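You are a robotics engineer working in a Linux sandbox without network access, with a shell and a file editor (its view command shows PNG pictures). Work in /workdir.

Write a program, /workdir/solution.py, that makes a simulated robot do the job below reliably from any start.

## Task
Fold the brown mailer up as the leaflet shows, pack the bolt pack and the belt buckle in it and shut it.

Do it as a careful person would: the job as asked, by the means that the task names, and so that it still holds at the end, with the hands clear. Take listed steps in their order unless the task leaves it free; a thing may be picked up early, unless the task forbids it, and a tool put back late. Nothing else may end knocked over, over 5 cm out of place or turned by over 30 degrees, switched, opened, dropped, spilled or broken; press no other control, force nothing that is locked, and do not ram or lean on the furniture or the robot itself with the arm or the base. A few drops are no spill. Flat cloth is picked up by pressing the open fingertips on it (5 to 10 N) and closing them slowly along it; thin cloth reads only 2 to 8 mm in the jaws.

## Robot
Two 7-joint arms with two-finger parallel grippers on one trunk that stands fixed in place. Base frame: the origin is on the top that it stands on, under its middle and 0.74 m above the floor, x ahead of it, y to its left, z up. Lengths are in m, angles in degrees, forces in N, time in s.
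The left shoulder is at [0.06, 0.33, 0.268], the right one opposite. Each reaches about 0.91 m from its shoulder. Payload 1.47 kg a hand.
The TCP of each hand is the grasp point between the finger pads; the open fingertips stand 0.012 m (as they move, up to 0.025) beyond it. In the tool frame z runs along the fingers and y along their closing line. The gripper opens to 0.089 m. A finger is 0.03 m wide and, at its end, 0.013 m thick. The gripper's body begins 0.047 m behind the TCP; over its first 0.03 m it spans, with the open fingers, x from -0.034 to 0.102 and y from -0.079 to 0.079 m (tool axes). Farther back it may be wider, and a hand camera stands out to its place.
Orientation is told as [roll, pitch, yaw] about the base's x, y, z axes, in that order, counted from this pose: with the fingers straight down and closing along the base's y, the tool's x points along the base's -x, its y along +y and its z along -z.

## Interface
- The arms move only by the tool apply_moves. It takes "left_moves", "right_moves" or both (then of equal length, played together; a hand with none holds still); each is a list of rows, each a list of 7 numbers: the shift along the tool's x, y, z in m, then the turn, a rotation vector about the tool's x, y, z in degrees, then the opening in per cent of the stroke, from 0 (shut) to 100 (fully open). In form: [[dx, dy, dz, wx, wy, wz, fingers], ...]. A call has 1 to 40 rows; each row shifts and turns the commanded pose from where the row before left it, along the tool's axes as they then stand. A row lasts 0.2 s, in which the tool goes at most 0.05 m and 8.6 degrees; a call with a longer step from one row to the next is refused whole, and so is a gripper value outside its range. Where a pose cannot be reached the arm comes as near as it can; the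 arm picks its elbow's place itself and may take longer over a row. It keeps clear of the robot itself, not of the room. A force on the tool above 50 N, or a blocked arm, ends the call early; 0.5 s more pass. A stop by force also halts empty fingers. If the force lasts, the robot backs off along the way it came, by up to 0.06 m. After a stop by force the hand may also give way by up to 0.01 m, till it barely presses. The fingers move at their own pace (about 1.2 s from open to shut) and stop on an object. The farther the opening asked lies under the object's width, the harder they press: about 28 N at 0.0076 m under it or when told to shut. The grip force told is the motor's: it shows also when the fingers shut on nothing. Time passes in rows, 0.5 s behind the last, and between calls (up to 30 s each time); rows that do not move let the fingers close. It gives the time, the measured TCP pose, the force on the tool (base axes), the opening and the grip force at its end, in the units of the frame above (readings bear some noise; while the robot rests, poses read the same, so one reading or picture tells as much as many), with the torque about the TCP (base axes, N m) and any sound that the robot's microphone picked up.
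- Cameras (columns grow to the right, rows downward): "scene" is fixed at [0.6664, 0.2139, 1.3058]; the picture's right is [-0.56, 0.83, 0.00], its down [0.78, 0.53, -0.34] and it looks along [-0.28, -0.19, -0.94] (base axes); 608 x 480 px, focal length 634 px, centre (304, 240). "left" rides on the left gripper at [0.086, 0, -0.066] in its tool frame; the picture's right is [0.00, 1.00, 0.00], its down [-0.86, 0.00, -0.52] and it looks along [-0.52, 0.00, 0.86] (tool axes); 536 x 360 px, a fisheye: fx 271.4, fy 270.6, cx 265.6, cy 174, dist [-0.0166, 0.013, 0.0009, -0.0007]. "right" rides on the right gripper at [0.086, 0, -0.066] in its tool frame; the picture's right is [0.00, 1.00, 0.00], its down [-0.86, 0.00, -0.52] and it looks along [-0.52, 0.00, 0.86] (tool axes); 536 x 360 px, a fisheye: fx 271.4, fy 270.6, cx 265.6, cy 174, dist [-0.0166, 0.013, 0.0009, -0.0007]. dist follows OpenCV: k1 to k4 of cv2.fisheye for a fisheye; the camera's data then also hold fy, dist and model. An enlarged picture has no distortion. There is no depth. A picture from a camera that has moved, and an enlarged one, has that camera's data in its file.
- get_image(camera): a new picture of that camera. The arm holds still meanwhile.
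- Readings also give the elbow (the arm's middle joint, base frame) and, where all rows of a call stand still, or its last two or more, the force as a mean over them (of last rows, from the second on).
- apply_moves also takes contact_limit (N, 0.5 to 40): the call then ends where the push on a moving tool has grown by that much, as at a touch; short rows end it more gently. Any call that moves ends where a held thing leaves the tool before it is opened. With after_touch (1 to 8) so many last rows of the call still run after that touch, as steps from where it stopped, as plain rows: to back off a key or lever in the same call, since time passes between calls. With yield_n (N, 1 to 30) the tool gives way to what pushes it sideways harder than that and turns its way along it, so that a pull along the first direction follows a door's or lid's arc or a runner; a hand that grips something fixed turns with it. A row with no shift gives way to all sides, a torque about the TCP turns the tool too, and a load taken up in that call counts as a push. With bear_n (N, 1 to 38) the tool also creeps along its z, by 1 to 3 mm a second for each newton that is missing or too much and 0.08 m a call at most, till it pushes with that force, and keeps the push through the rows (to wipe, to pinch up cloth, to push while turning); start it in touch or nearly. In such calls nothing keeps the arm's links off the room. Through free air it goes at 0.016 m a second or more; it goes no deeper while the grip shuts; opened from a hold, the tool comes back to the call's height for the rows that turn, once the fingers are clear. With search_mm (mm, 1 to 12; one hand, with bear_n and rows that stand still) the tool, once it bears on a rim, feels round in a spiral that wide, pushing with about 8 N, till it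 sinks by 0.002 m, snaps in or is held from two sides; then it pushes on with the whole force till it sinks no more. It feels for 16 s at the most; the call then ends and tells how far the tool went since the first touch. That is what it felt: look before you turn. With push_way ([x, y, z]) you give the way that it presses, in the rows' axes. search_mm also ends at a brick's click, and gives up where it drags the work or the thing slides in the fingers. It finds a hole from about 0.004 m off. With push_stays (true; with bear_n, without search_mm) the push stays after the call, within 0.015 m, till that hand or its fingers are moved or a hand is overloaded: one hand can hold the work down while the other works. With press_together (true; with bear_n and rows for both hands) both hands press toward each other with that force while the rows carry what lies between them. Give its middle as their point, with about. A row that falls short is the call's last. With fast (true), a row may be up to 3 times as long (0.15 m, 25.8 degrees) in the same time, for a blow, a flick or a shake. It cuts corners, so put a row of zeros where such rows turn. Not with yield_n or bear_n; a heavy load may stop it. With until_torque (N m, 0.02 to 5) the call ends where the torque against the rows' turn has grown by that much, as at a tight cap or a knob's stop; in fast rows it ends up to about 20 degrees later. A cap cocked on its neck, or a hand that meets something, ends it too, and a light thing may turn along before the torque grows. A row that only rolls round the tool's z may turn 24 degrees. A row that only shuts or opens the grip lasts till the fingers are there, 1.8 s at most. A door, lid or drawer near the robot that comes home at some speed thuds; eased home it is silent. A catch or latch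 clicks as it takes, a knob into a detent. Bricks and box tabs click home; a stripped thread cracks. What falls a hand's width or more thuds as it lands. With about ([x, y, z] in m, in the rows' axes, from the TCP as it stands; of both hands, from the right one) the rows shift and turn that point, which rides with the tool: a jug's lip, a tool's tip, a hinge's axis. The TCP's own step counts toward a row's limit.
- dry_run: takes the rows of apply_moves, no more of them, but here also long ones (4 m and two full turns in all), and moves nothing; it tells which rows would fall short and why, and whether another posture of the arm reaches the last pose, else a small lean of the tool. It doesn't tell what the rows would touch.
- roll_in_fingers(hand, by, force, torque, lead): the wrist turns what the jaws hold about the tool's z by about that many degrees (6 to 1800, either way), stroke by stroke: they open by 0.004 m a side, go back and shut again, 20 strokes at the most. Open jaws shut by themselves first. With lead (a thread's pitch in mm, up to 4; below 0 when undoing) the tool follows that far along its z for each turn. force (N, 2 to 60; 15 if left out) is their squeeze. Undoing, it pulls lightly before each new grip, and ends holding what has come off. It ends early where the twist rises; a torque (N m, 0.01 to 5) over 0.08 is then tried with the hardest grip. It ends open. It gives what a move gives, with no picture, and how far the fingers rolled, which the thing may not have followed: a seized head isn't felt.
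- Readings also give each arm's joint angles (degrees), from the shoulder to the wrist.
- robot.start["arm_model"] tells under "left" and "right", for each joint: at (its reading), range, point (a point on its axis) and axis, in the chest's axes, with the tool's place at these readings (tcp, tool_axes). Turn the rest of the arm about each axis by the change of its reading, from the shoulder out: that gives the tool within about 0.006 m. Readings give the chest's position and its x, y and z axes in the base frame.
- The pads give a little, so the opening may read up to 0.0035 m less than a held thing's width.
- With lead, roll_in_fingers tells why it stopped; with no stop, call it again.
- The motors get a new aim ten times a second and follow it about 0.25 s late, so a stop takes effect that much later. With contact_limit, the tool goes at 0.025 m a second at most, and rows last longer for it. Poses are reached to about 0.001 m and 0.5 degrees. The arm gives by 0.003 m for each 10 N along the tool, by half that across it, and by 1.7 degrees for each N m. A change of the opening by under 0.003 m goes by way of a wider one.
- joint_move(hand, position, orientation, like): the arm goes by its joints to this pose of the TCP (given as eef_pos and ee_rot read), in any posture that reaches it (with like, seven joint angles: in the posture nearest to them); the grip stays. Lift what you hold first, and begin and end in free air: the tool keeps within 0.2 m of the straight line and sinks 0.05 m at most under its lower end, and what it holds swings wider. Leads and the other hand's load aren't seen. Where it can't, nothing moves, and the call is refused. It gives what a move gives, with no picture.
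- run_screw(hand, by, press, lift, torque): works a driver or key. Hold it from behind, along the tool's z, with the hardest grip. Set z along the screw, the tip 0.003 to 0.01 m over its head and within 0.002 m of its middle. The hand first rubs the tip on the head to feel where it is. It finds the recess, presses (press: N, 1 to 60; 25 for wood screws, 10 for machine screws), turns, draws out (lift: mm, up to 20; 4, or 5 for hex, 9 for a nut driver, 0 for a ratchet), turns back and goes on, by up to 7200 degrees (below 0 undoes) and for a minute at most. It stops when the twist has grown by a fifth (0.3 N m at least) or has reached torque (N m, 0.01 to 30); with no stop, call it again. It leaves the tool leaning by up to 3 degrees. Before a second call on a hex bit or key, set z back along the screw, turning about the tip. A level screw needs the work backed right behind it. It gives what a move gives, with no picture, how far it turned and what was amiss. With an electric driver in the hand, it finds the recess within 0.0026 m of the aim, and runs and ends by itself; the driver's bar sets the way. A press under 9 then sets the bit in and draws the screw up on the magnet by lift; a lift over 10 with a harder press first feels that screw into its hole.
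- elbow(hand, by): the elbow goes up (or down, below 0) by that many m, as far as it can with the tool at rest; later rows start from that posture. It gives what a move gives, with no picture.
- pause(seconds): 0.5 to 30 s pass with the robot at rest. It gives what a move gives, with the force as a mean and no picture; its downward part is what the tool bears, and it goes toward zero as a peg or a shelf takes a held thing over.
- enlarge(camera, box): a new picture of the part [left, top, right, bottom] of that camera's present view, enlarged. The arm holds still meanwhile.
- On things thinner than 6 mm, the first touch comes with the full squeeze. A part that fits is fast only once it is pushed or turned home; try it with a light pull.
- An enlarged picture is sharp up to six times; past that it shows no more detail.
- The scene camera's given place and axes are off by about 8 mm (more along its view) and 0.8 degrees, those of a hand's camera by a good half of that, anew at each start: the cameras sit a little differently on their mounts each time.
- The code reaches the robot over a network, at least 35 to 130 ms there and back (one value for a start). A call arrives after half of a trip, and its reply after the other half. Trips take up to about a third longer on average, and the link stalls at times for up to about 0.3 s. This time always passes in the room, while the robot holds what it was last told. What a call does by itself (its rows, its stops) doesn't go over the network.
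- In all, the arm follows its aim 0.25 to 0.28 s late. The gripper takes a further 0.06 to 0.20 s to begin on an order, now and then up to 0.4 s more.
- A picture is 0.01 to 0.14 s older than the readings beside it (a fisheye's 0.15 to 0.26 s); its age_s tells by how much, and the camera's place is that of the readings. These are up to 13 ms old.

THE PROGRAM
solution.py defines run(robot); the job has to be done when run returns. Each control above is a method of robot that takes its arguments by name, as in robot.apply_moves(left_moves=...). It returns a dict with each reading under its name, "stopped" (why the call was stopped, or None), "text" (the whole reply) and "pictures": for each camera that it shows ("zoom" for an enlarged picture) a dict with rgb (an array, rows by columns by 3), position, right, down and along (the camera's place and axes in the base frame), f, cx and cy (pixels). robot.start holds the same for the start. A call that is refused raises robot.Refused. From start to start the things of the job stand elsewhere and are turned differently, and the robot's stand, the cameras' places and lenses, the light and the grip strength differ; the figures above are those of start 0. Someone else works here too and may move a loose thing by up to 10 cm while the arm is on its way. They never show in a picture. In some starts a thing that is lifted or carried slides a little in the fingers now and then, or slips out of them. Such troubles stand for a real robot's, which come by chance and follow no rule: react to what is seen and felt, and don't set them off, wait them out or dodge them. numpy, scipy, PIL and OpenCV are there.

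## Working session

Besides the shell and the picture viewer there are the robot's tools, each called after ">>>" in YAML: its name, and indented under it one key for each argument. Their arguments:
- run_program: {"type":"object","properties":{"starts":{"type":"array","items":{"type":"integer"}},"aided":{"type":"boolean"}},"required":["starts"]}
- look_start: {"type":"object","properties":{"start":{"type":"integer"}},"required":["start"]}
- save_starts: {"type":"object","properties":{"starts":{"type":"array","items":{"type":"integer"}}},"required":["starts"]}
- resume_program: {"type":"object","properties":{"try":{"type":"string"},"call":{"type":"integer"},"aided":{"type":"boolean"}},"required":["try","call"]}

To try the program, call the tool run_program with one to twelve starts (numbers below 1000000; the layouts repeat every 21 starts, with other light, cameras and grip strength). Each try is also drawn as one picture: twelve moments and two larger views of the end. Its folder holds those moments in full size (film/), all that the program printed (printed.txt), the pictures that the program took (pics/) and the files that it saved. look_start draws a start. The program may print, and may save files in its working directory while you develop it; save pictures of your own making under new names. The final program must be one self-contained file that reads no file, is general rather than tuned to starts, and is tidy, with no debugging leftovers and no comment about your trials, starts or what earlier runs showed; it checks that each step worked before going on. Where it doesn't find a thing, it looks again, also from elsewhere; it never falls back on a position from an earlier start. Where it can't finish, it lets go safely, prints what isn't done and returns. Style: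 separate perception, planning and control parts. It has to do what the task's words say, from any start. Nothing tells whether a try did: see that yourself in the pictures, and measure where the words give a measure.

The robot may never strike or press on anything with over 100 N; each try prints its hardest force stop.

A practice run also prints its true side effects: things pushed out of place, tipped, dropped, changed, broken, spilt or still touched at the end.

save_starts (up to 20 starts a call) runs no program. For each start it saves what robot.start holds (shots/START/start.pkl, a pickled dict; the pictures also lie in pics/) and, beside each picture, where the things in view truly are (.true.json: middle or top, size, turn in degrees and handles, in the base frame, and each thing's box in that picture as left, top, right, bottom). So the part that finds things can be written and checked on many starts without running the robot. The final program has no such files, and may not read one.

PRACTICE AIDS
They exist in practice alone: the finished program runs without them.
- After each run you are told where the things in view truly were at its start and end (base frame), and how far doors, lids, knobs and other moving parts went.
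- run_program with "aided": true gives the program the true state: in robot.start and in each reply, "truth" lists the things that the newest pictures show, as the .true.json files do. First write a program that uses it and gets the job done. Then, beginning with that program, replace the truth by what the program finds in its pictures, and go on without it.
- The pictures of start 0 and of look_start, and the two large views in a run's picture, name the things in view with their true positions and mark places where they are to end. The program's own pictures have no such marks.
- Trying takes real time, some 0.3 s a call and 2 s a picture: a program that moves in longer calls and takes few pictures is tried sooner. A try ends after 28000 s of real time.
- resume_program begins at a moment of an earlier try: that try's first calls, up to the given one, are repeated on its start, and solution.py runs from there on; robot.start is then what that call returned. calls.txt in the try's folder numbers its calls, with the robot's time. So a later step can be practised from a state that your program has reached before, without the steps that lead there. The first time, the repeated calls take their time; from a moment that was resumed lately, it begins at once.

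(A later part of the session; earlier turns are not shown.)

```bash
cd /workdir
for s in 56 42 45; do echo == $s; grep -B7 -A3 -m1 'STOP stopped (' runs/055_start$s/log.txt | grep -v 'fit p' | cut -c1-200; done; echo; grep -h -E 'DEV|NEAR|DRY|SHORT' runs/055_*/log.txt | cut -c1-190 | sort | uniq -c | sort -rn | head -40
```

```text
== 56
  t11 r prepare pictures<calibrate [ -4 -46  47 129  32  87 131]
  t15 r prepare pictures<calibrate [ 12   0  55 106   0  74  67]
  t19 r prepare pictures<calibrate [ 34 -20  28 123   9  75 -42]
 SEEN p05 [ 0.2168  0.0619 70.9157] err [ 0.8 -0.1 -0.1]  
STEP 1 looking round t20 room 0.369 0.541
  t25 r prepare park<survey [ -4 -16  -1 128   0  68  -4]
   STOP stopped (left hand): the force on the tool passed its limit at 53 N (the readings are from after the stop); the commanded pose is now the measured one
  t43 l prepare pictures<calibrate the left arm was stopped on its way: stopped (left hand): the force on the tool passed its limit at 53 N (the readings are from after the stop); the commanded pose i
 SEEN p05 [ 0.2168  0.0619 70.9157] err [ 0.8 -0.1 -0.1]  the left arm was stopped on its way: stopped (left hand): the force on the tool passed its limit at 53 N (the readings are from after the stop
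TROUBLE Trouble('the left arm was stopped on its way: stopped (left hand): the force on the tool passed its limit at 53 N (the readings are from after the stop); the commanded pose is now the measured
== 42
  t209 l prepare park<let_go [-55 -23  43 126  17  72 -19]
  t210 r prepare pictures<find_mailer [ -70   62  108  120  -25   84 -142]
 SEEN p18 [  0.2963  -0.0491 -60.5835] err [ 0.3 -1.1  0.4] fw=66/66 bw=78/79 l=-35/-37 rbe=0/-15 lbe=0/-15 
  t212 r prepare park<take_hold [ -88   51  118  122  -43   88 -135]
   STOP stopped (left hand): the force on the tool passed its limit at 54 N (the readings are from after the stop); the commanded pose is now the measured one
   STOP stopped (left hand): the held thing left the tool; the commanded pose is now the measured one
  t219 l prepare take_hold<fold_ears the left arm was stopped on its way: stopped (left hand): the force on the tool passed its limit at 54 N (the readings are from after the stop); the commanded pose
TROUBLE Trouble('the left arm was stopped on its way: stopped (left hand): the force on the tool passed its limit at 54 N (the readings are from after the stop); the commanded pose is now the measured
== 45
 SEEN p40 belt buckle [ 0.1793  0.2252 73.2933] 0.0 err [1.3 2.2 0.3] 
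  t806 l prepare park<prepare_past [-45 -24  45 126  17  73  -8]
  t816 r _predicting<go_to  F[-1  1  0] w0.0737 M0.264,-0.074,-60  
   DRY 24 [  5.  62.  88. 120. -83.  62.  54.] right hand would fall short: row 2, 5 (row 2: the arm would meet the other arm; short by 0.022 m and 0.0 degrees; another posture of the arm reaches the 
  t816 r prepare prepare_past<hover [  5  62  88 120 -83  62  54]
   DRY 24 [  5.  62.  88. 120. -83.  62.  54.] right hand would fall short: row 2, 5 (row 2: the arm would meet the other arm; short by 0.051 m and 0.0 degrees; another posture of the arm reaches the 
   STOP stopped (left hand): the arm was blocked (upper arm on something outside); the commanded pose is now the measured one
  t831 l prepare park<prepare_past the left arm was stopped on its way: stopped (left hand): the arm was blocked (upper arm on something outside); the commanded pose is now the measured one
TROUBLE Trouble('the left arm was stopped on its way: stopped (left hand): the arm was blocked (upper arm on something outside); the commanded pose is now the measured one')
  t836 r prepare pictures<find_mailer [-86  55 138 139 -28  79 148]

      1    SHORT left hand out of reach, approached as far as the arm can: row 4 (row 4: the arm would meet the other arm; short by 0.008 m and 0.0 degrees)
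      1    DRY 24 [165.  45. -90. 151.  16.  80. 132.] left hand would fall short: row 3, 4, 5 (row 3: the arm would meet the robot's body; short by 0.009 m and 0.0 degrees; another posture of the a
      1    DRY 24 [143.  48. -94. 156.  16.  76. 126.] left hand would fall short: row 3, 4, 5 (row 3: the arm would meet the robot's body; short by 0.013 m and 0.0 degrees; another posture of the a
      1    DRY 24 [-96. -55. 140.  91. -76. -60.  61.] right hand would fall short: row 3, 4, 5 (row 3: the arm would meet the robot's body; short by 0.012 m and 0.0 degrees; another posture of the 
      1    DRY 24 [-69. -19. 151. 126.  79.  10. 103.] right hand would fall short: row 3, 4, 5 (row 3: the arm would meet the robot's body; short by 0.016 m and 0.0 degrees; another posture of the 
      1    DRY 24 [-20. -16.  64. 157. -11.  74. 154.] left hand would fall short: row 3, 4, 5 (row 3: the arm would meet the robot's body; short by 0.013 m and 0.0 degrees; another posture of the a
      1    DRY 24 [-16. -53.  90. 150.  22.  82. 125.] left hand would fall short: row 3, 4, 5 (row 3: the arm would meet the robot's body; short by 0.009 m and 0.0 degrees; another posture of the a
      1    DRY 24 [ 95.  17. -12. 127.  72.   5. -73.] right hand would fall short: row 3, 4, 5 (row 3: the arm would meet the robot's body; short by 0.016 m and 0.0 degrees; another posture of the 
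      1    DRY 24 [ 90.  12. -24. 141. 168. -59. 162.] left hand would fall short: row 3, 4, 5 (row 3: the arm would meet the robot's body; short by 0.016 m and 0.0 degrees; another posture of the a
      1    DRY 24 [ 81.  32. -10. 129. 167. -68. -12.] left hand would fall short: row 3, 4, 5 (row 3: the arm would meet the robot's body; short by 0.009 m and 0.0 degrees; another posture of the a
      1    DRY 24 [ 66.  48. -13.  91. -91. -45.  58.] right hand would fall short: row 3, 4, 5 (row 3: the arm would meet the robot's body; short by 0.013 m and 0.0 degrees; another posture of the 
      1    DRY 24 [ 66.  12.   2. 141. 164. -61. -12.] left hand would fall short: row 3, 4, 5 (row 3: the arm would meet the robot's body; short by 0.016 m and 0.0 degrees; another posture of the a
      1    DRY 24 [ 55. -27.  10. 163. -13.  75. -24.] left hand would fall short: row 3, 4, 5 (row 3: the arm would meet the robot's body; short by 0.018 m and 0.0 degrees; another posture of the a
      1    DRY 24 [ 49. -27.  16. 163. -11.  74. 154.] left hand would fall short: row 3, 4, 5 (row 3: the arm would meet the robot's body; short by 0.018 m and 0.0 degrees; another posture of the a
      1    DRY 24 [ 48.  12.  21. 142. 160. -62.  -8.] left hand would fall short: row 3, 4, 5 (row 3: the arm would meet the robot's body; short by 0.016 m and 0.0 degrees; another posture of the a
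      1    DRY 24 [ 39.  37.  39. 131. 149. -76.  13.] left hand would fall short: row 3, 4, 5, 18 (row 3: the arm would meet the robot's body; short by 0.009 m and 0.0 degrees; another posture of t
      1    DRY 24 [ 38. -30.  28. 164.  -5.  73. -31.] left hand would fall short: row 3, 4, 5 (row 3: the arm would meet the robot's body; short by 0.018 m and 0.0 degrees; another posture of the a
      1    DRY 24 [ 30.  40.  66. 114. 101. -31.  57.] right hand would fall short: row 3, 4, 5, 24 (row 3: the arm would meet the robot's body; short by 0.016 m and 0.0 degrees; another posture of 
      1    DRY 24 [ 27. -33.  39. 163.   0.  73. 143.] left hand would fall short: row 3, 4, 5 (row 3: the arm would meet the robot's body; short by 0.021 m and 0.0 degrees; another posture of the a
      1    DRY 24 [ 25.  -7.  17. 156. -20.  77. 164.] left hand would fall short: row 3, 4, 5 (row 3: the arm would meet the robot's body; short by 0.013 m and 0.0 degrees; another posture of the a
      1    DRY 24 [ 22.  61.  84. 114.  85. -51.  58.] right hand would fall short: row 3, 4, 5, 24 (row 3: the arm would meet the robot's body; short by 0.016 m and 0.0 degrees; another posture of 
      1    DRY 24 [ 22.  16.  49. 143. 155. -64.   1.] left hand would fall short: row 3, 4, 5 (row 3: the arm would meet the robot's body; short by 0.016 m and 0.0 degrees; another posture of the a
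      1    DRY 24 [ 17. -39.  50. 163.   8.  74. -44.] left hand would fall short: row 3, 4, 5 (row 3: the arm would meet the robot's body; short by 0.019 m and 0.0 degrees; another posture of the a
      1    DRY 24 [ 15.  32.  57. 126. -80.  11.  48.] right hand would fall short: row 3, 4, 5 (row 3: the arm would meet the robot's body; short by 0.016 m and 0.0 degrees; another posture of the 
      1    DRY 24 [ -4. -10.  47. 156. -16.  76. 160.] left hand would fall short: row 3, 4, 5 (row 3: the arm would meet the robot's body; short by 0.013 m and 0.0 degrees; another posture of the a
      1    DRY 24 [ -10.   73.   78.  134. -134.   35.   67.] right hand would fall short: row 3, 4, 5 (row 3: the arm would meet the robot's body; short by 0.006 m and 0.0 degrees; another posture 
      1    DRY 24 [ -1.  41.  53. 138. 140. -79.  21.] left hand would fall short: row 3, 4, 5, 6 (row 3: the arm would meet the robot's body; short by 0.013 m and 0.0 degrees; another posture of th
      1    DRY 24 [ -0.  60.  80. 126. -98.  39.  49.] right hand would fall short: row 3, 4, 5 (row 3: the arm would meet the robot's body; short by 0.016 m and 0.0 degrees; another posture of the 
      1    DRY 24 [  71.   25.   -3.  106. -141.  -19.  128.] right hand would fall short: row 3, 4, 5 (row 3: the arm would meet the robot's body; short by 0.016 m and 0.0 degrees; another posture 
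      1    DRY 24 [  5.  62.  88. 120. -83.  62.  54.] right hand would fall short: row 2, 5 (row 2: the arm would meet the other arm; short by 0.051 m and 0.0 degrees; another posture of the arm re
      1    DRY 24 [  5.  62.  88. 120. -83.  62.  54.] right hand would fall short: row 2, 5 (row 2: the arm would meet the other arm; short by 0.022 m and 0.0 degrees; another posture of the arm re
      1    DRY 24 [  5.  58.  85. 120. -80.  58.  54.] right hand would fall short: row 3, 5 (row 3: the arm would meet the other arm; short by 0.035 m and 0.0 degrees; another posture of the arm re
      1    DRY 24 [  5.  58.  85. 120. -80.  58.  54.] right hand would fall short: row 3, 5 (row 3: the arm would meet the other arm; short by 0.023 m and 0.0 degrees; another posture of the arm re
      1    DRY 24 [  46.   49.   15.   90. -109.  -32.   64.] right hand would fall short: row 3, 4, 5, 6, 7, 8, 9 (row 3: the arm would meet the robot's body; short by 0.015 m and 0.0 degrees; anot
      1    DRY 24 [  4.  28.  72. 144. 146. -70.  15.] left hand would fall short: row 3, 4, 5 (row 3: the arm would meet the robot's body; short by 0.016 m and 0.0 degrees; another posture of the a
      1    DRY 24 [  35.   34.   58.  112.  110.  -26. -129.] right hand would fall short: row 3, 4, 5 (row 3: the arm would meet the robot's body; short by 0.016 m and 0.0 degrees; another posture 
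      1    DRY 24 [  13.   33.   58.  125. -162.   11.  128.] right hand would fall short: row 3, 4, 5 (row 3: the arm would meet the robot's body; short by 0.007 m and 0.0 degrees; another posture 
      1    DRY 24 [  -3.   82.   90.  127. -108.   58.   44.] right hand would fall short: row 3, 4, 5 (row 3: the arm would meet the robot's body; short by 0.016 m and 0.0 degrees; another posture 
      1    DRY 24 [  -3.   79.   88.  127. -106.   55. -135.] right hand would fall short: row 3, 4, 5 (row 3: the arm would meet the robot's body; short by 0.016 m and 0.0 degrees; another posture 
      1    DRY 24 [  -0.   60.   80.  126.  -98.   38. -131.] right hand would fall short: row 3, 4, 5 (row 3: the arm would meet the robot's body; short by 0.016 m and 0.0 degrees; another posture 
```

```bash
cd /workdir; ls; ls dev src runs | head -150; wc -l src/*.py
```

```text
dev
pics
runs
shots
solution.py
src
start0
dev:
carve.py
dbg.py
e0.py
e1.py
e10.py
e11.py
e12.py
e13.py
e14.py
e15.py
e16.py
e17.py
e18.py
e19.py
e2.py
e20.py
e3.py
e4.py
e5.py
e6.py
e7.py
e8.py
e9.py
edge.py
fake.py
flt.py
hook.py
kin.py
last.sh
lib.py
map.py
mk.sh
mont.py
off.py
old_strokes.py
pk.py
plan.py
rect.py
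res.py
s1.py
s2.py
s3.py
s4.py
s5.py
s6.py
s7.py
s8.py
src_v1
src_v2
src_v3
src_v4
src_v5
states.json
states.py
sub.py
t1.py
t10.py
t11.py
t12.py
t13.py
t14.py
t15.py
t16.py
t17.py
t18.py
t19.py
t2.py
t20.py
t21.py
t22.py
t23.py
t24.py
t25.py
t26.py
t27.py
t28.py
t29.py
t3.py
t30.py
t31.py
t32.py
t33.py
t34.py
t35.py
t36.py
t37.py
t38.py
t39.py
t4.py
t40.py
t41.py
t42.py
t43.py
t44.py
t45.py
t46.py
t47.py
t48.py
t49.py
t5.py
t50.py
t51.py
t6.py
t60.py
t61.py
t62.py
t63.py
t64.py
t65.py
t7.py
t8.py
t9.py
viz.py

runs:
002_start1
002_start11
002_start8
003_start11
004_start11
005_start11
006_start12
007_start8
008_start14
009_start14
010_start11
012_start33
013_start11
014_start11
015_start11
016_start11
017_start11
018_start2
019_start14
020_start14
021_start14
022_start14
023_start14
024_start14
025_start14
026_start14
027_start14
028_start14
029_start14
030_start14
031_start14
032_start14
033_start14
034_start14
  160 src/a_base.py
  225 src/b_arm.py
  333 src/c_see.py
  323 src/d_strokes.py
  228 src/e_control.py
  429 src/f_job.py
 1698 total
```

```bash
cd /workdir; cat src/a_base.py src/b_arm.py
```

```text
"""Folds a roll-end mailer, packs a bolt pack and a belt buckle in it and shuts it."""
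import re
from contextlib import suppress
from functools import partial
from itertools import islice, product
from operator import itemgetter

import cv2
import numpy as np
from scipy import ndimage
from scipy.spatial.distance import cdist
from scipy.spatial.transform import Rotation

OTHER = {'left': 'right', 'right': 'left'}
UP = np.array([0., 0., 1.])


class Trouble(Exception):
    """A step cannot be done, or did not work."""


class NoWay(Trouble):
    """Trouble that is known before anything has moved."""


# ====================================================================== geometry

def sin(deg):
    return np.sin(np.radians(deg))


def cos(deg):
    return np.cos(np.radians(deg))


def unit(v):
    v = np.asarray(v, float)
    return v / np.linalg.norm(v)


def turn(axis, deg):
    return Rotation.from_rotvec(unit(axis) * np.radians(deg)).as_matrix()


def wrap(deg):
    return (deg + 180) % 360 - 180


def bearing(azimuth, elevation):
    return np.array([cos(azimuth) * cos(elevation), sin(azimuth) * cos(elevation), sin(elevation)])


class Frame:
    """A frame on the table top. With side = -1 its first axis is mirrored."""

    def __init__(self, x, y, yaw, side=1):
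        self.x, self.y, self.yaw, self.side = x, y, yaw, side
        self.origin = np.array([x, y, 0.])
        self.axes = turn(UP, yaw) * [side, 1, 1]

    def mirrored(self, side):
        return Frame(self.x, self.y, self.yaw, side)

    def to_base(self, points):
        return np.asarray(points, float) @ self.axes.T + self.origin

    def from_base(self, points):
        return (np.asarray(points, float) - self.origin) @ self.axes

    def hand(self, tip, back, camera, width=0.):
        """The hand whose fingertips flank `tip`, with its wrist towards `back` and its camera towards `camera`."""
        z = -unit(self.axes @ back)
        y = unit(np.cross(z, self.axes @ camera))
        return Hand(self.to_base(tip) - z * finger_reach(width), np.stack([np.cross(y, z), y, z], 1), width)


STROKE = 0.089
FINGERS_DOWN = np.diag([-1., 1., -1.])


def finger_reach(width):
    """How far the fingertips stand beyond the TCP; the fingers swing on parallel links."""
    swing = (width / 2 - 0.009) / 0.055
    return 0.012 + 0.055 * (np.sqrt(1 - swing ** 2) - 0.7644)


class Hand:
    """A pose of the TCP with an opening of the fingers."""

    def __init__(self, p, R, width):
        self.p, self.R, self.width = np.asarray(p, float), R, width

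    def shifted(self, by):
        return Hand(self.p + by, self.R, self.width)

    def backed(self, by):
        return self.shifted(-by * self.R[:, 2])

    def opened(self, width):
        return Hand(self.p, self.R, width)

    def flipped(self):
        return Hand(self.p, self.R * [-1, -1, 1], self.width)


def roll_pitch_yaw(R):
    """The hand's axes as the robot is told them."""
    R = R @ FINGERS_DOWN
    yaw = np.degrees(np.arctan2(R[1, 0], R[0, 0]))
    R = turn(UP, -yaw) @ R
    return np.degrees([np.arctan2(-R[1, 2], R[1, 1]), np.arctan2(-R[2, 0], R[0, 0])]).tolist() + [float(yaw)]


def whole(stroke):
    return sum(stroke.values(), [])


def between(path, step, swing):
    """The path cut into pieces no longer than `step` and `swing`, without its first pose."""
    out = []
    for a, b in zip(path, path[1:]):
        spin = Rotation.from_matrix(a.R.T @ b.R).as_rotvec()
        n = max(1, int(np.ceil(max(np.linalg.norm(b.p - a.p) / step, np.degrees(np.linalg.norm(spin)) / swing) - 1e-6)))
        out += [Hand(a.p + (b.p - a.p) * i / n, a.R @ Rotation.from_rotvec(spin * i / n).as_matrix(), b.width)
                for i in range(1, n + 1)]
    return out


# ====================================================================== the mailer
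# Its frame: u along the front wall, v from the front wall to the lid, z up, from the middle of its floor.

U, V = np.array([1., 0., 0.]), np.array([0., 1., 0.])
CARD, HALF_DEPTH, WALL, LID, WING_HINGE = .003, .0565, .063, .1096, .0827
EAR = [(.09, .0595), (.138, .0595), (.142, .0635), (.142, .1012), (.1175, .115), (.09, .117)]
WING = [(.0827, .1225), (.0905, .124), (.103, .1305), (.117, .1425), (.1355, .168), (.1355, .2025), (.0827, .222)]
TUCK = [(.077, .229), (.077, .2645), (.0755, .272), (.071, .2786), (.0647, .283), (.057, .2845)]


def mirrored(outline, u=1, v=1):
    return [(u * a, v * b) for a, b in outline]


def both_halves(half, u=1, v=1):
    return half + mirrored(half, u, v)[::-1]


# Each panel: the panel that it hangs on, a point and the direction of that crease, and its outline in the flat blank.
PANELS = {'floor': (None, (0, 0), (1, 0), both_halves([(.0933, -.0565), (.0933, .0565)], u=-1)),
          'front': ('floor', (0, -.0565), (-1, 0), both_halves([(.09, -.0565), (.09, -.1192)], u=-1)),
          'back': ('floor', (0, .0565), (1, 0), both_halves([(.09, .0565), (.09, .1194)], u=-1)),
          'lid': ('back', (0, .1194), (1, 0), both_halves([(.0827, .1194), (.0827, .229)], u=-1)),
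          'tuck': ('lid', (0, .229), (1, 0), both_halves(TUCK, u=-1))}
for s in (1, -1):
    PANELS.update({
        ('front ear', s): ('front', (s * .09, 0), (0, -s), mirrored(EAR, s, -1)),
        ('back ear', s): ('back', (s * .09, 0), (0, -s), mirrored(EAR, s)),
        ('outer', s): ('floor', (s * .0933, 0), (0, -s), both_halves([(s * .0933, .0577), (s * .1562, .0577)], v=-1)),
        ('top', s): (('outer', s), (s * .1562, 0), (0, -s), both_halves([(s * .1562, .053), (s * .163, .053)], v=-1)),
        ('inner', s): (('top', s), (s * .163, 0), (0, -s), both_halves([(s * .163, .053), (s * .2245, .0505)], v=-1)),
        ('wing', s): ('lid', (s * WING_HINGE, 0), (0, -s), mirrored(WING, s))})


# ====================================================================== planning: the arms

# The right arm stretched upwards, from its shoulder; the left arm is its mirror image.
JOINT_POINTS = np.array([[0, 0, 0], [0, 0, 0], [0, 0, .293], [.0525, 0, .293], [-.025, 0, .6355],
                         [-.025, 0, .6355], [-.101, 0, .7325]])
TCP_POINT, TCP_AXES = np.array([-.101, 0, .8825]), np.diag([-1., -1., 1.])
JOINT_LOW = np.array([-175, -116, -175, -3, -175, -95, -175.])
JOINT_HIGH = np.array([175, 118, 175, 181, 175, 178, 175.])
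LEVERAGE = np.array([1, 1, 1, 1, .5, .7, .3])
SHOULDER = {'left': np.array([.06, .33, .268]), 'right': np.array([.06, -.33, .268])}
# Spheres that cover the links (link, x, y, z, radius) and the hand (x, y, z, radius in tool axes).
LINK_SPHERES = np.array([
    [0, 0, 0, -.22, .052], [0, 0, 0, -.15, .048], [1, 0, 0, -.07, .047], [1, 0, 0, 0, .047], [1, 0, .03, 0, .047],
    [2, 0, .08, 0, .047], [2, 0, .085, .06, .042], [2, 0, .075, .11, .047], [2, 0, .03, .14, .045],
    [2, 0, 0, .085, .057], [2, 0, 0, .12, .058], [2, 0, 0, .16, .053],
    [3, 0, 0, .21, .044], [3, .025, .005, .255, .043], [3, .0525, .02, .293, .045],
    [3, .0525, -.02, .293, .045], [4, .0525, -.085, .293, .048], [4, .015, -.09, .33, .048],
    [4, -.02, -.08, .37, .048], [4, -.025, -.02, .4, .042], [4, -.025, 0, .44, .04], [4, -.025, 0, .48, .04],
    [5, -.025, -.01, .5, .04], [5, -.025, -.045, .54, .032], [5, -.025, -.058, .59, .03],
    [5, -.025, -.045, .6355, .04], [6, -.025, .015, .6355, .042], [6, -.06, .01, .6355, .042],
    [6, -.101, 0, .625, .042], [6, -.101, 0, .68, .04], [6, -.101, 0, .73, .04]])
HAND_SPHERES = np.array([
    [0, 0, -.115, .04], [0, .022, -.075, .032], [0, -.022, -.075, .032], [0, .07, -.053, .014],
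    [0, -.07, -.053, .014], [0, .055, -.07, .014], [0, -.055, -.07, .014], [.088, 0, -.07, .018],
    [.06, 0, -.095, .012], [-.058, 0, -.1, .025], [0, 0, -.03, .025], [0, 0, .005, .018],
    [0, .038, .014, .022], [0, -.038, .014, .022]])
RADIUS = np.r_[LINK_SPHERES[:, 4], HAND_SPHERES[:, 3]]
LINK = np.r_[LINK_SPHERES[:, 0], np.full(len(HAND_SPHERES), 7)].astype(int)
FINGER = np.arange(len(LINK)) >= len(LINK) - 4
# By how much the hand may come closer to each part than the arm may.
AT_WORK, AT_PACKING, AT_TABLE, IN_AIR = (dict(table=a, tray=b, lid=c) for a, b, c in ((1, 1, 1), (1, 1, .015), (1, 0, 0), (0, 0, 0)))


def handedness(arm):
    return -1 if arm == 'left' else 1


def chain(arm, joints):
    """Rotation and shift of each link for a batch of postures."""
    q = np.radians(np.atleast_2d(joints))
    R, t = np.empty((8, len(q), 3, 3)), np.empty((8, len(q), 3))
    R[0], t[0] = np.eye(3), SHOULDER[arm]
    for i in range(7):
        step, c, s = np.zeros((len(q), 3, 3)), np.cos(q[:, i]), np.sin(q[:, i])
        a, b, s = (0, 1, s * handedness(arm)) if i % 2 == 0 else (2, 0, s)
        step[:, a, a], step[:, b, b], step[:, b, a], step[:, a, b], step[:, 3 - a - b, 3 - a - b] = c, c, s, -s, 1
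        R[i + 1] = R[i] @ step
        t[i + 1] = t[i] + (R[i] - R[i + 1]) @ JOINT_POINTS[i]
    return R, t


def tool_pose(arm, joints):
    R, t = chain(arm, joints)
    return R[7] @ TCP_POINT + t[7], R[7] @ TCP_AXES


def solve(arm, hand, joints, rounds):
    """Least-motion inverse kinematics from a batch of postures; also tells which of them arrive."""
    q = np.array(np.atleast_2d(joints), float)
    for k in range(rounds + 1):
        R, t = chain(arm, q)
        tcp = R[7] @ TCP_POINT + t[7]
        miss = np.c_[hand.p - tcp, .3 * Rotation.from_matrix(hand.R @ (R[7] @ TCP_AXES).transpose(0, 2, 1)).as_rotvec()]
        worst = np.abs(miss).max(1)
        if k == rounds or worst.max() < 2e-4:
            return q, worst < 6e-4
        axes = np.stack([R[i][:, :, 1] if i % 2 else R[i][:, :, 2] * handedness(arm) for i in range(7)], 1)
        levers = tcp[:, None] - np.stack([R[i] @ JOINT_POINTS[i] + t[i] for i in range(7)], 1)
        J = np.concatenate([np.cross(axes, levers), .3 * axes], 2)
        dq = (J @ np.linalg.solve(J.transpose(0, 2, 1) @ J + 1e-5 * np.eye(6), miss[..., None]))[..., 0]
        dq *= np.minimum(1, .4 / (np.abs(dq).max(1, keepdims=True) + 1e-9))
        q = np.clip(q + np.degrees(dq), JOINT_LOW, JOINT_HIGH)


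def spheres(arm, joints):
    R, t = chain(arm, joints)
    centres = np.vstack([LINK_SPHERES[:, 1:4] * [1, handedness(arm), 1], TCP_POINT + HAND_SPHERES[:, :3] @ TCP_AXES.T])
    return np.einsum('knij,kj->nki', R[LINK], centres) + t[LINK].transpose(1, 0, 2)


def outwards(arm, joints):
    """How far all of the arm is out on its own side of the trunk."""
    return (-handedness(arm) * spheres(arm, joints)[0, :, 1] - RADIUS).min()


def box_gap(centres, low, high):
    outside = np.maximum(np.asarray(low) - centres, centres - np.asarray(high))
    return np.linalg.norm(np.maximum(outside, 0), axis=-1) + np.minimum(outside.max(-1), 0)


def sphere_gap(a, radius_a, b, radius_b):
    square = (a * a).sum(-1)[:, :, None] + (b * b).sum(-1)[:, None] - 2 * a @ b.transpose(0, 2, 1)
    return (np.sqrt(np.maximum(square, 0)) - radius_a[:, None] - radius_b).min((1, 2))


class Room:
    """What the arms have to keep clear of, told from the table's front left corner."""

    def __init__(self, front=.37, end=.45):
        self.front, self.end = front, end
        self.fixed = [((front - .235, end + .02, -1), (front - .2, end + .06, 2)),        # shelf posts
                      ((-1, end + .02, -1), (front - .585, end + .06, 2)),
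                      ((-1, end + .02, .24), (front - .2, 2, .295)),                      # shelf boards and their load
                      ((-1, end + .04, -1), (front - .255, 2, .365)),
                      ((-1, end + .02, .695), (front - .2, 2, .76)),
                      ((-1, -2, -1), (front - .68, 2, 2)),                                # wall
                      ((-1, -.25, -1), (front - .47, .25, .33)),                          # leaflets
                      ((-1, -1.2, -1), (front - .42, end - .95, .33)),
                      ((-.02, -.02, -1), (.02, .02, 1.2)), ((-.07, -.035, -1), (.075, .035, .115))]   # trunk
        self.table = ((-1, -2, -.1), (front, end, .035))
        self.work = []         # the parts of the mailer: name, axes, origin and the corners of a box in these axes

    def depth_in_work(self, point):
        return max((-box_gap((point - origin) @ axes, *box) for _, axes, origin, box in self.work), default=0)

    def gaps(self, arm, joints, other, at=IN_AIR):
        """The clearance to each obstacle in each posture. Without a posture for the other arm, only its fixed column counts."""
        c = spheres(arm, joints)
        moving, body = LINK >= 2, (LINK == 7) & ~FINGER
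        steadiness = np.where(LINK == 2, 2, 1)        # close to the shoulder, half the clearance is as good
        gaps = [((box_gap(c, *box) - RADIUS) * steadiness)[:, moving].min(1) for box in self.fixed]
        gaps.append((box_gap(c[:, body], (-1, -2, -.04), (self.front, self.end, -.008)) - RADIUS[body]).min(1))
        for name, axes, origin, box in [('table', np.eye(3), 0, self.table)] + self.work:
            gaps.append((box_gap((c - origin) @ axes, *box) - RADIUS + at[name] * (LINK == 7))[:, LINK >= 3].min(1))
        gaps += [(box_gap(c, (.044, y, -1), (.076, y, .132)) - .051 - RADIUS)[:, LINK == 7].min(1) for y in (.33, -.33)]    # the arms' feet
        for a, b in ((LINK >= 5, LINK <= 2), (LINK == 7, (LINK == 3) | (LINK == 4))):
            gaps.append(sphere_gap(c[:, a], RADIUS[a], c[:, b], RADIUS[b]))
        there, joints = (LINK <= 1, np.zeros(7)) if other is None else (LINK >= 0, other)
        gaps.append(sphere_gap(c[:, moving], RADIUS[moving], spheres(OTHER[arm], joints)[:, there], RADIUS[there]))
        return np.array(gaps)


def follow(arm, joints, path):
    """The postures along a path of the hand, for a batch of first postures."""
    track, arrived = [], True
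    for hand in [path[0]] + between(path, .04, 14):
        joints, good = solve(arm, hand, joints, 5)
        track.append(joints)
        arrived = arrived & good
    return np.array(track), arrived


def comfort(room, arm, track, other, at):
    """A length that grows with clearance and with the distance from joint limits and singular postures."""
    gap = room.gaps(arm, track.reshape(-1, 7), other, at).reshape(-1, *track.shape[:2]).min((0, 1))
    slack = np.minimum(track - JOINT_LOW, JOINT_HIGH - track) + [0, 0, 0, 2, 0, 0, 0]
    shoulder = np.hypot(track[..., 1], np.abs(track[..., 2]) - 90) - 12
    slack = np.min([slack.min(2), shoulder, track[..., 3] - 15, np.abs(track[..., 5])], (0, 1))
    return np.minimum(np.minimum(gap, .0016 * slack), .04)


def best_postures(room, arm, paths, now, other, at, tries=140):
    """(comfort, index of the path, first posture) for ways to work along one of the paths, the best first."""
    seeds = np.random.default_rng(0).uniform([-90, -50, -90, 60, -170, -70, -150], [110, 80, 150, 160, 170, 130, 150], (tries, 7))
    seeds[:tries // 2, 4] *= .35
    seeds[:tries // 2, 5] = 65
    seeds[0] = now
    found = []
    for index, path in enumerate(paths):
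        first, good = solve(arm, path[0], seeds, 30)
        if good.any():
            track, good = follow(arm, first[good], path)
            track = track[:, good]
            if good.any():
                found += [(c, index, q) for c, q in zip(comfort(room, arm, track, other, at), track[0])]
    return sorted(found, key=lambda f: 2.5e-5 * np.linalg.norm(f[2] - now) - f[0])


def route(room, arm, start, goal, other):
    """Postures through which straight joint moves lead clear from start to goal, or None.

    Grows a tree from each end. The longer that takes, the less clearance will do."""
    ends = np.array([start, goal])
    end_gaps = room.gaps(arm, ends, other)[:, None]

    def free(a, b):
        lines = np.linspace(np.atleast_2d(a), np.atleast_2d(b), int(np.abs(b - a).max() / 3) + 3)
        postures = lines.reshape(-1, 7)
        tcp = tool_pose(arm, postures)[0].reshape(len(lines), -1, 3)
        direct = np.linalg.norm(tcp - np.linspace(tcp[0], tcp[-1], len(tcp)), axis=2) < .17
        high = tcp[..., 2] > np.minimum(tcp[0, :, 2], tcp[-1, :, 2]) - .04
        wanted = np.minimum(clearance, (end_gaps - .002 + .0004 * cdist(postures, ends, 'chebyshev')).min(2))
        return (direct & high & (room.gaps(arm, postures, other) > wanted).all(0).reshape(len(lines), -1)).all(0)

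    rng = np.random.default_rng(0)
    branches, clearance = [[[start]], [[goal]]], .027
    way = [start, goal] if free(start, goal)[0] else None
    for clearance in np.interp(range(500), (120, 300), (.027, .013)):
        if way:
            break
        grown, far = sorted(branches, key=len)
        tips, far_tips = (np.array([branch[-1] for branch in tree]) for tree in (grown, far))
        aims = np.r_[rng.choice(tips, 20), rng.choice(far_tips, 10)] + rng.normal(size=(30, 7)) * rng.uniform(5, 100, (30, 1))
        aims = np.clip(aims, JOINT_LOW + 8, JOINT_HIGH - 8)
        nearest = cdist(aims * LEVERAGE, tips * LEVERAGE).argmin(1)
        steps = aims - tips[nearest]
        new = tips[nearest] + steps * np.minimum(1, rng.uniform(5, 24, (30, 1)) / np.abs(steps).max(1, keepdims=True))
        good = free(tips[nearest], new)
        grown += [grown[i] + [tip] for i, tip in zip(nearest[good], new[good])]
        if good.any():
            apart = cdist(new[good] * LEVERAGE, far_tips * LEVERAGE)
            i, j = np.unravel_index(apart.argmin(), apart.shape)
            link = np.linspace(new[good][i], far_tips[j], int(apart.min() / 30) + 2)
            if free(link[:-1], link[1:]).all():
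                way = (grown[i - len(apart)] + list(link[1:-1]) + far[j][::-1])[::1 if grown is branches[0] else -1]
    if way is None:
        return None
    short, i = [], 0
    while i < len(way) - 1:
        i = next(j for j in range(len(way) - 1, i, -1) if j == i + 1 or free(way[i], way[j])[0])
        short.append(way[i])
    return short


def robot_spheres(reading):
    """Spheres that cover both arms and their fingers, as the readings tell them."""
    centres, radii = [], []
    for arm in OTHER:
        joints, half = reading[arm + '_joint angles'], reading[arm + '_gripper_width'] / 2 + .008
        (p,), (R,) = tool_pose(arm, joints)
        centres += [spheres(arm, joints)[0], p + np.array([(0, y, z) for y in (-half, half) for z in (.008, -.02)]) @ R.T]
        radii += [RADIUS + .004, np.full(4, .021)]
    return np.concatenate(centres), np.concatenate(radii)
```

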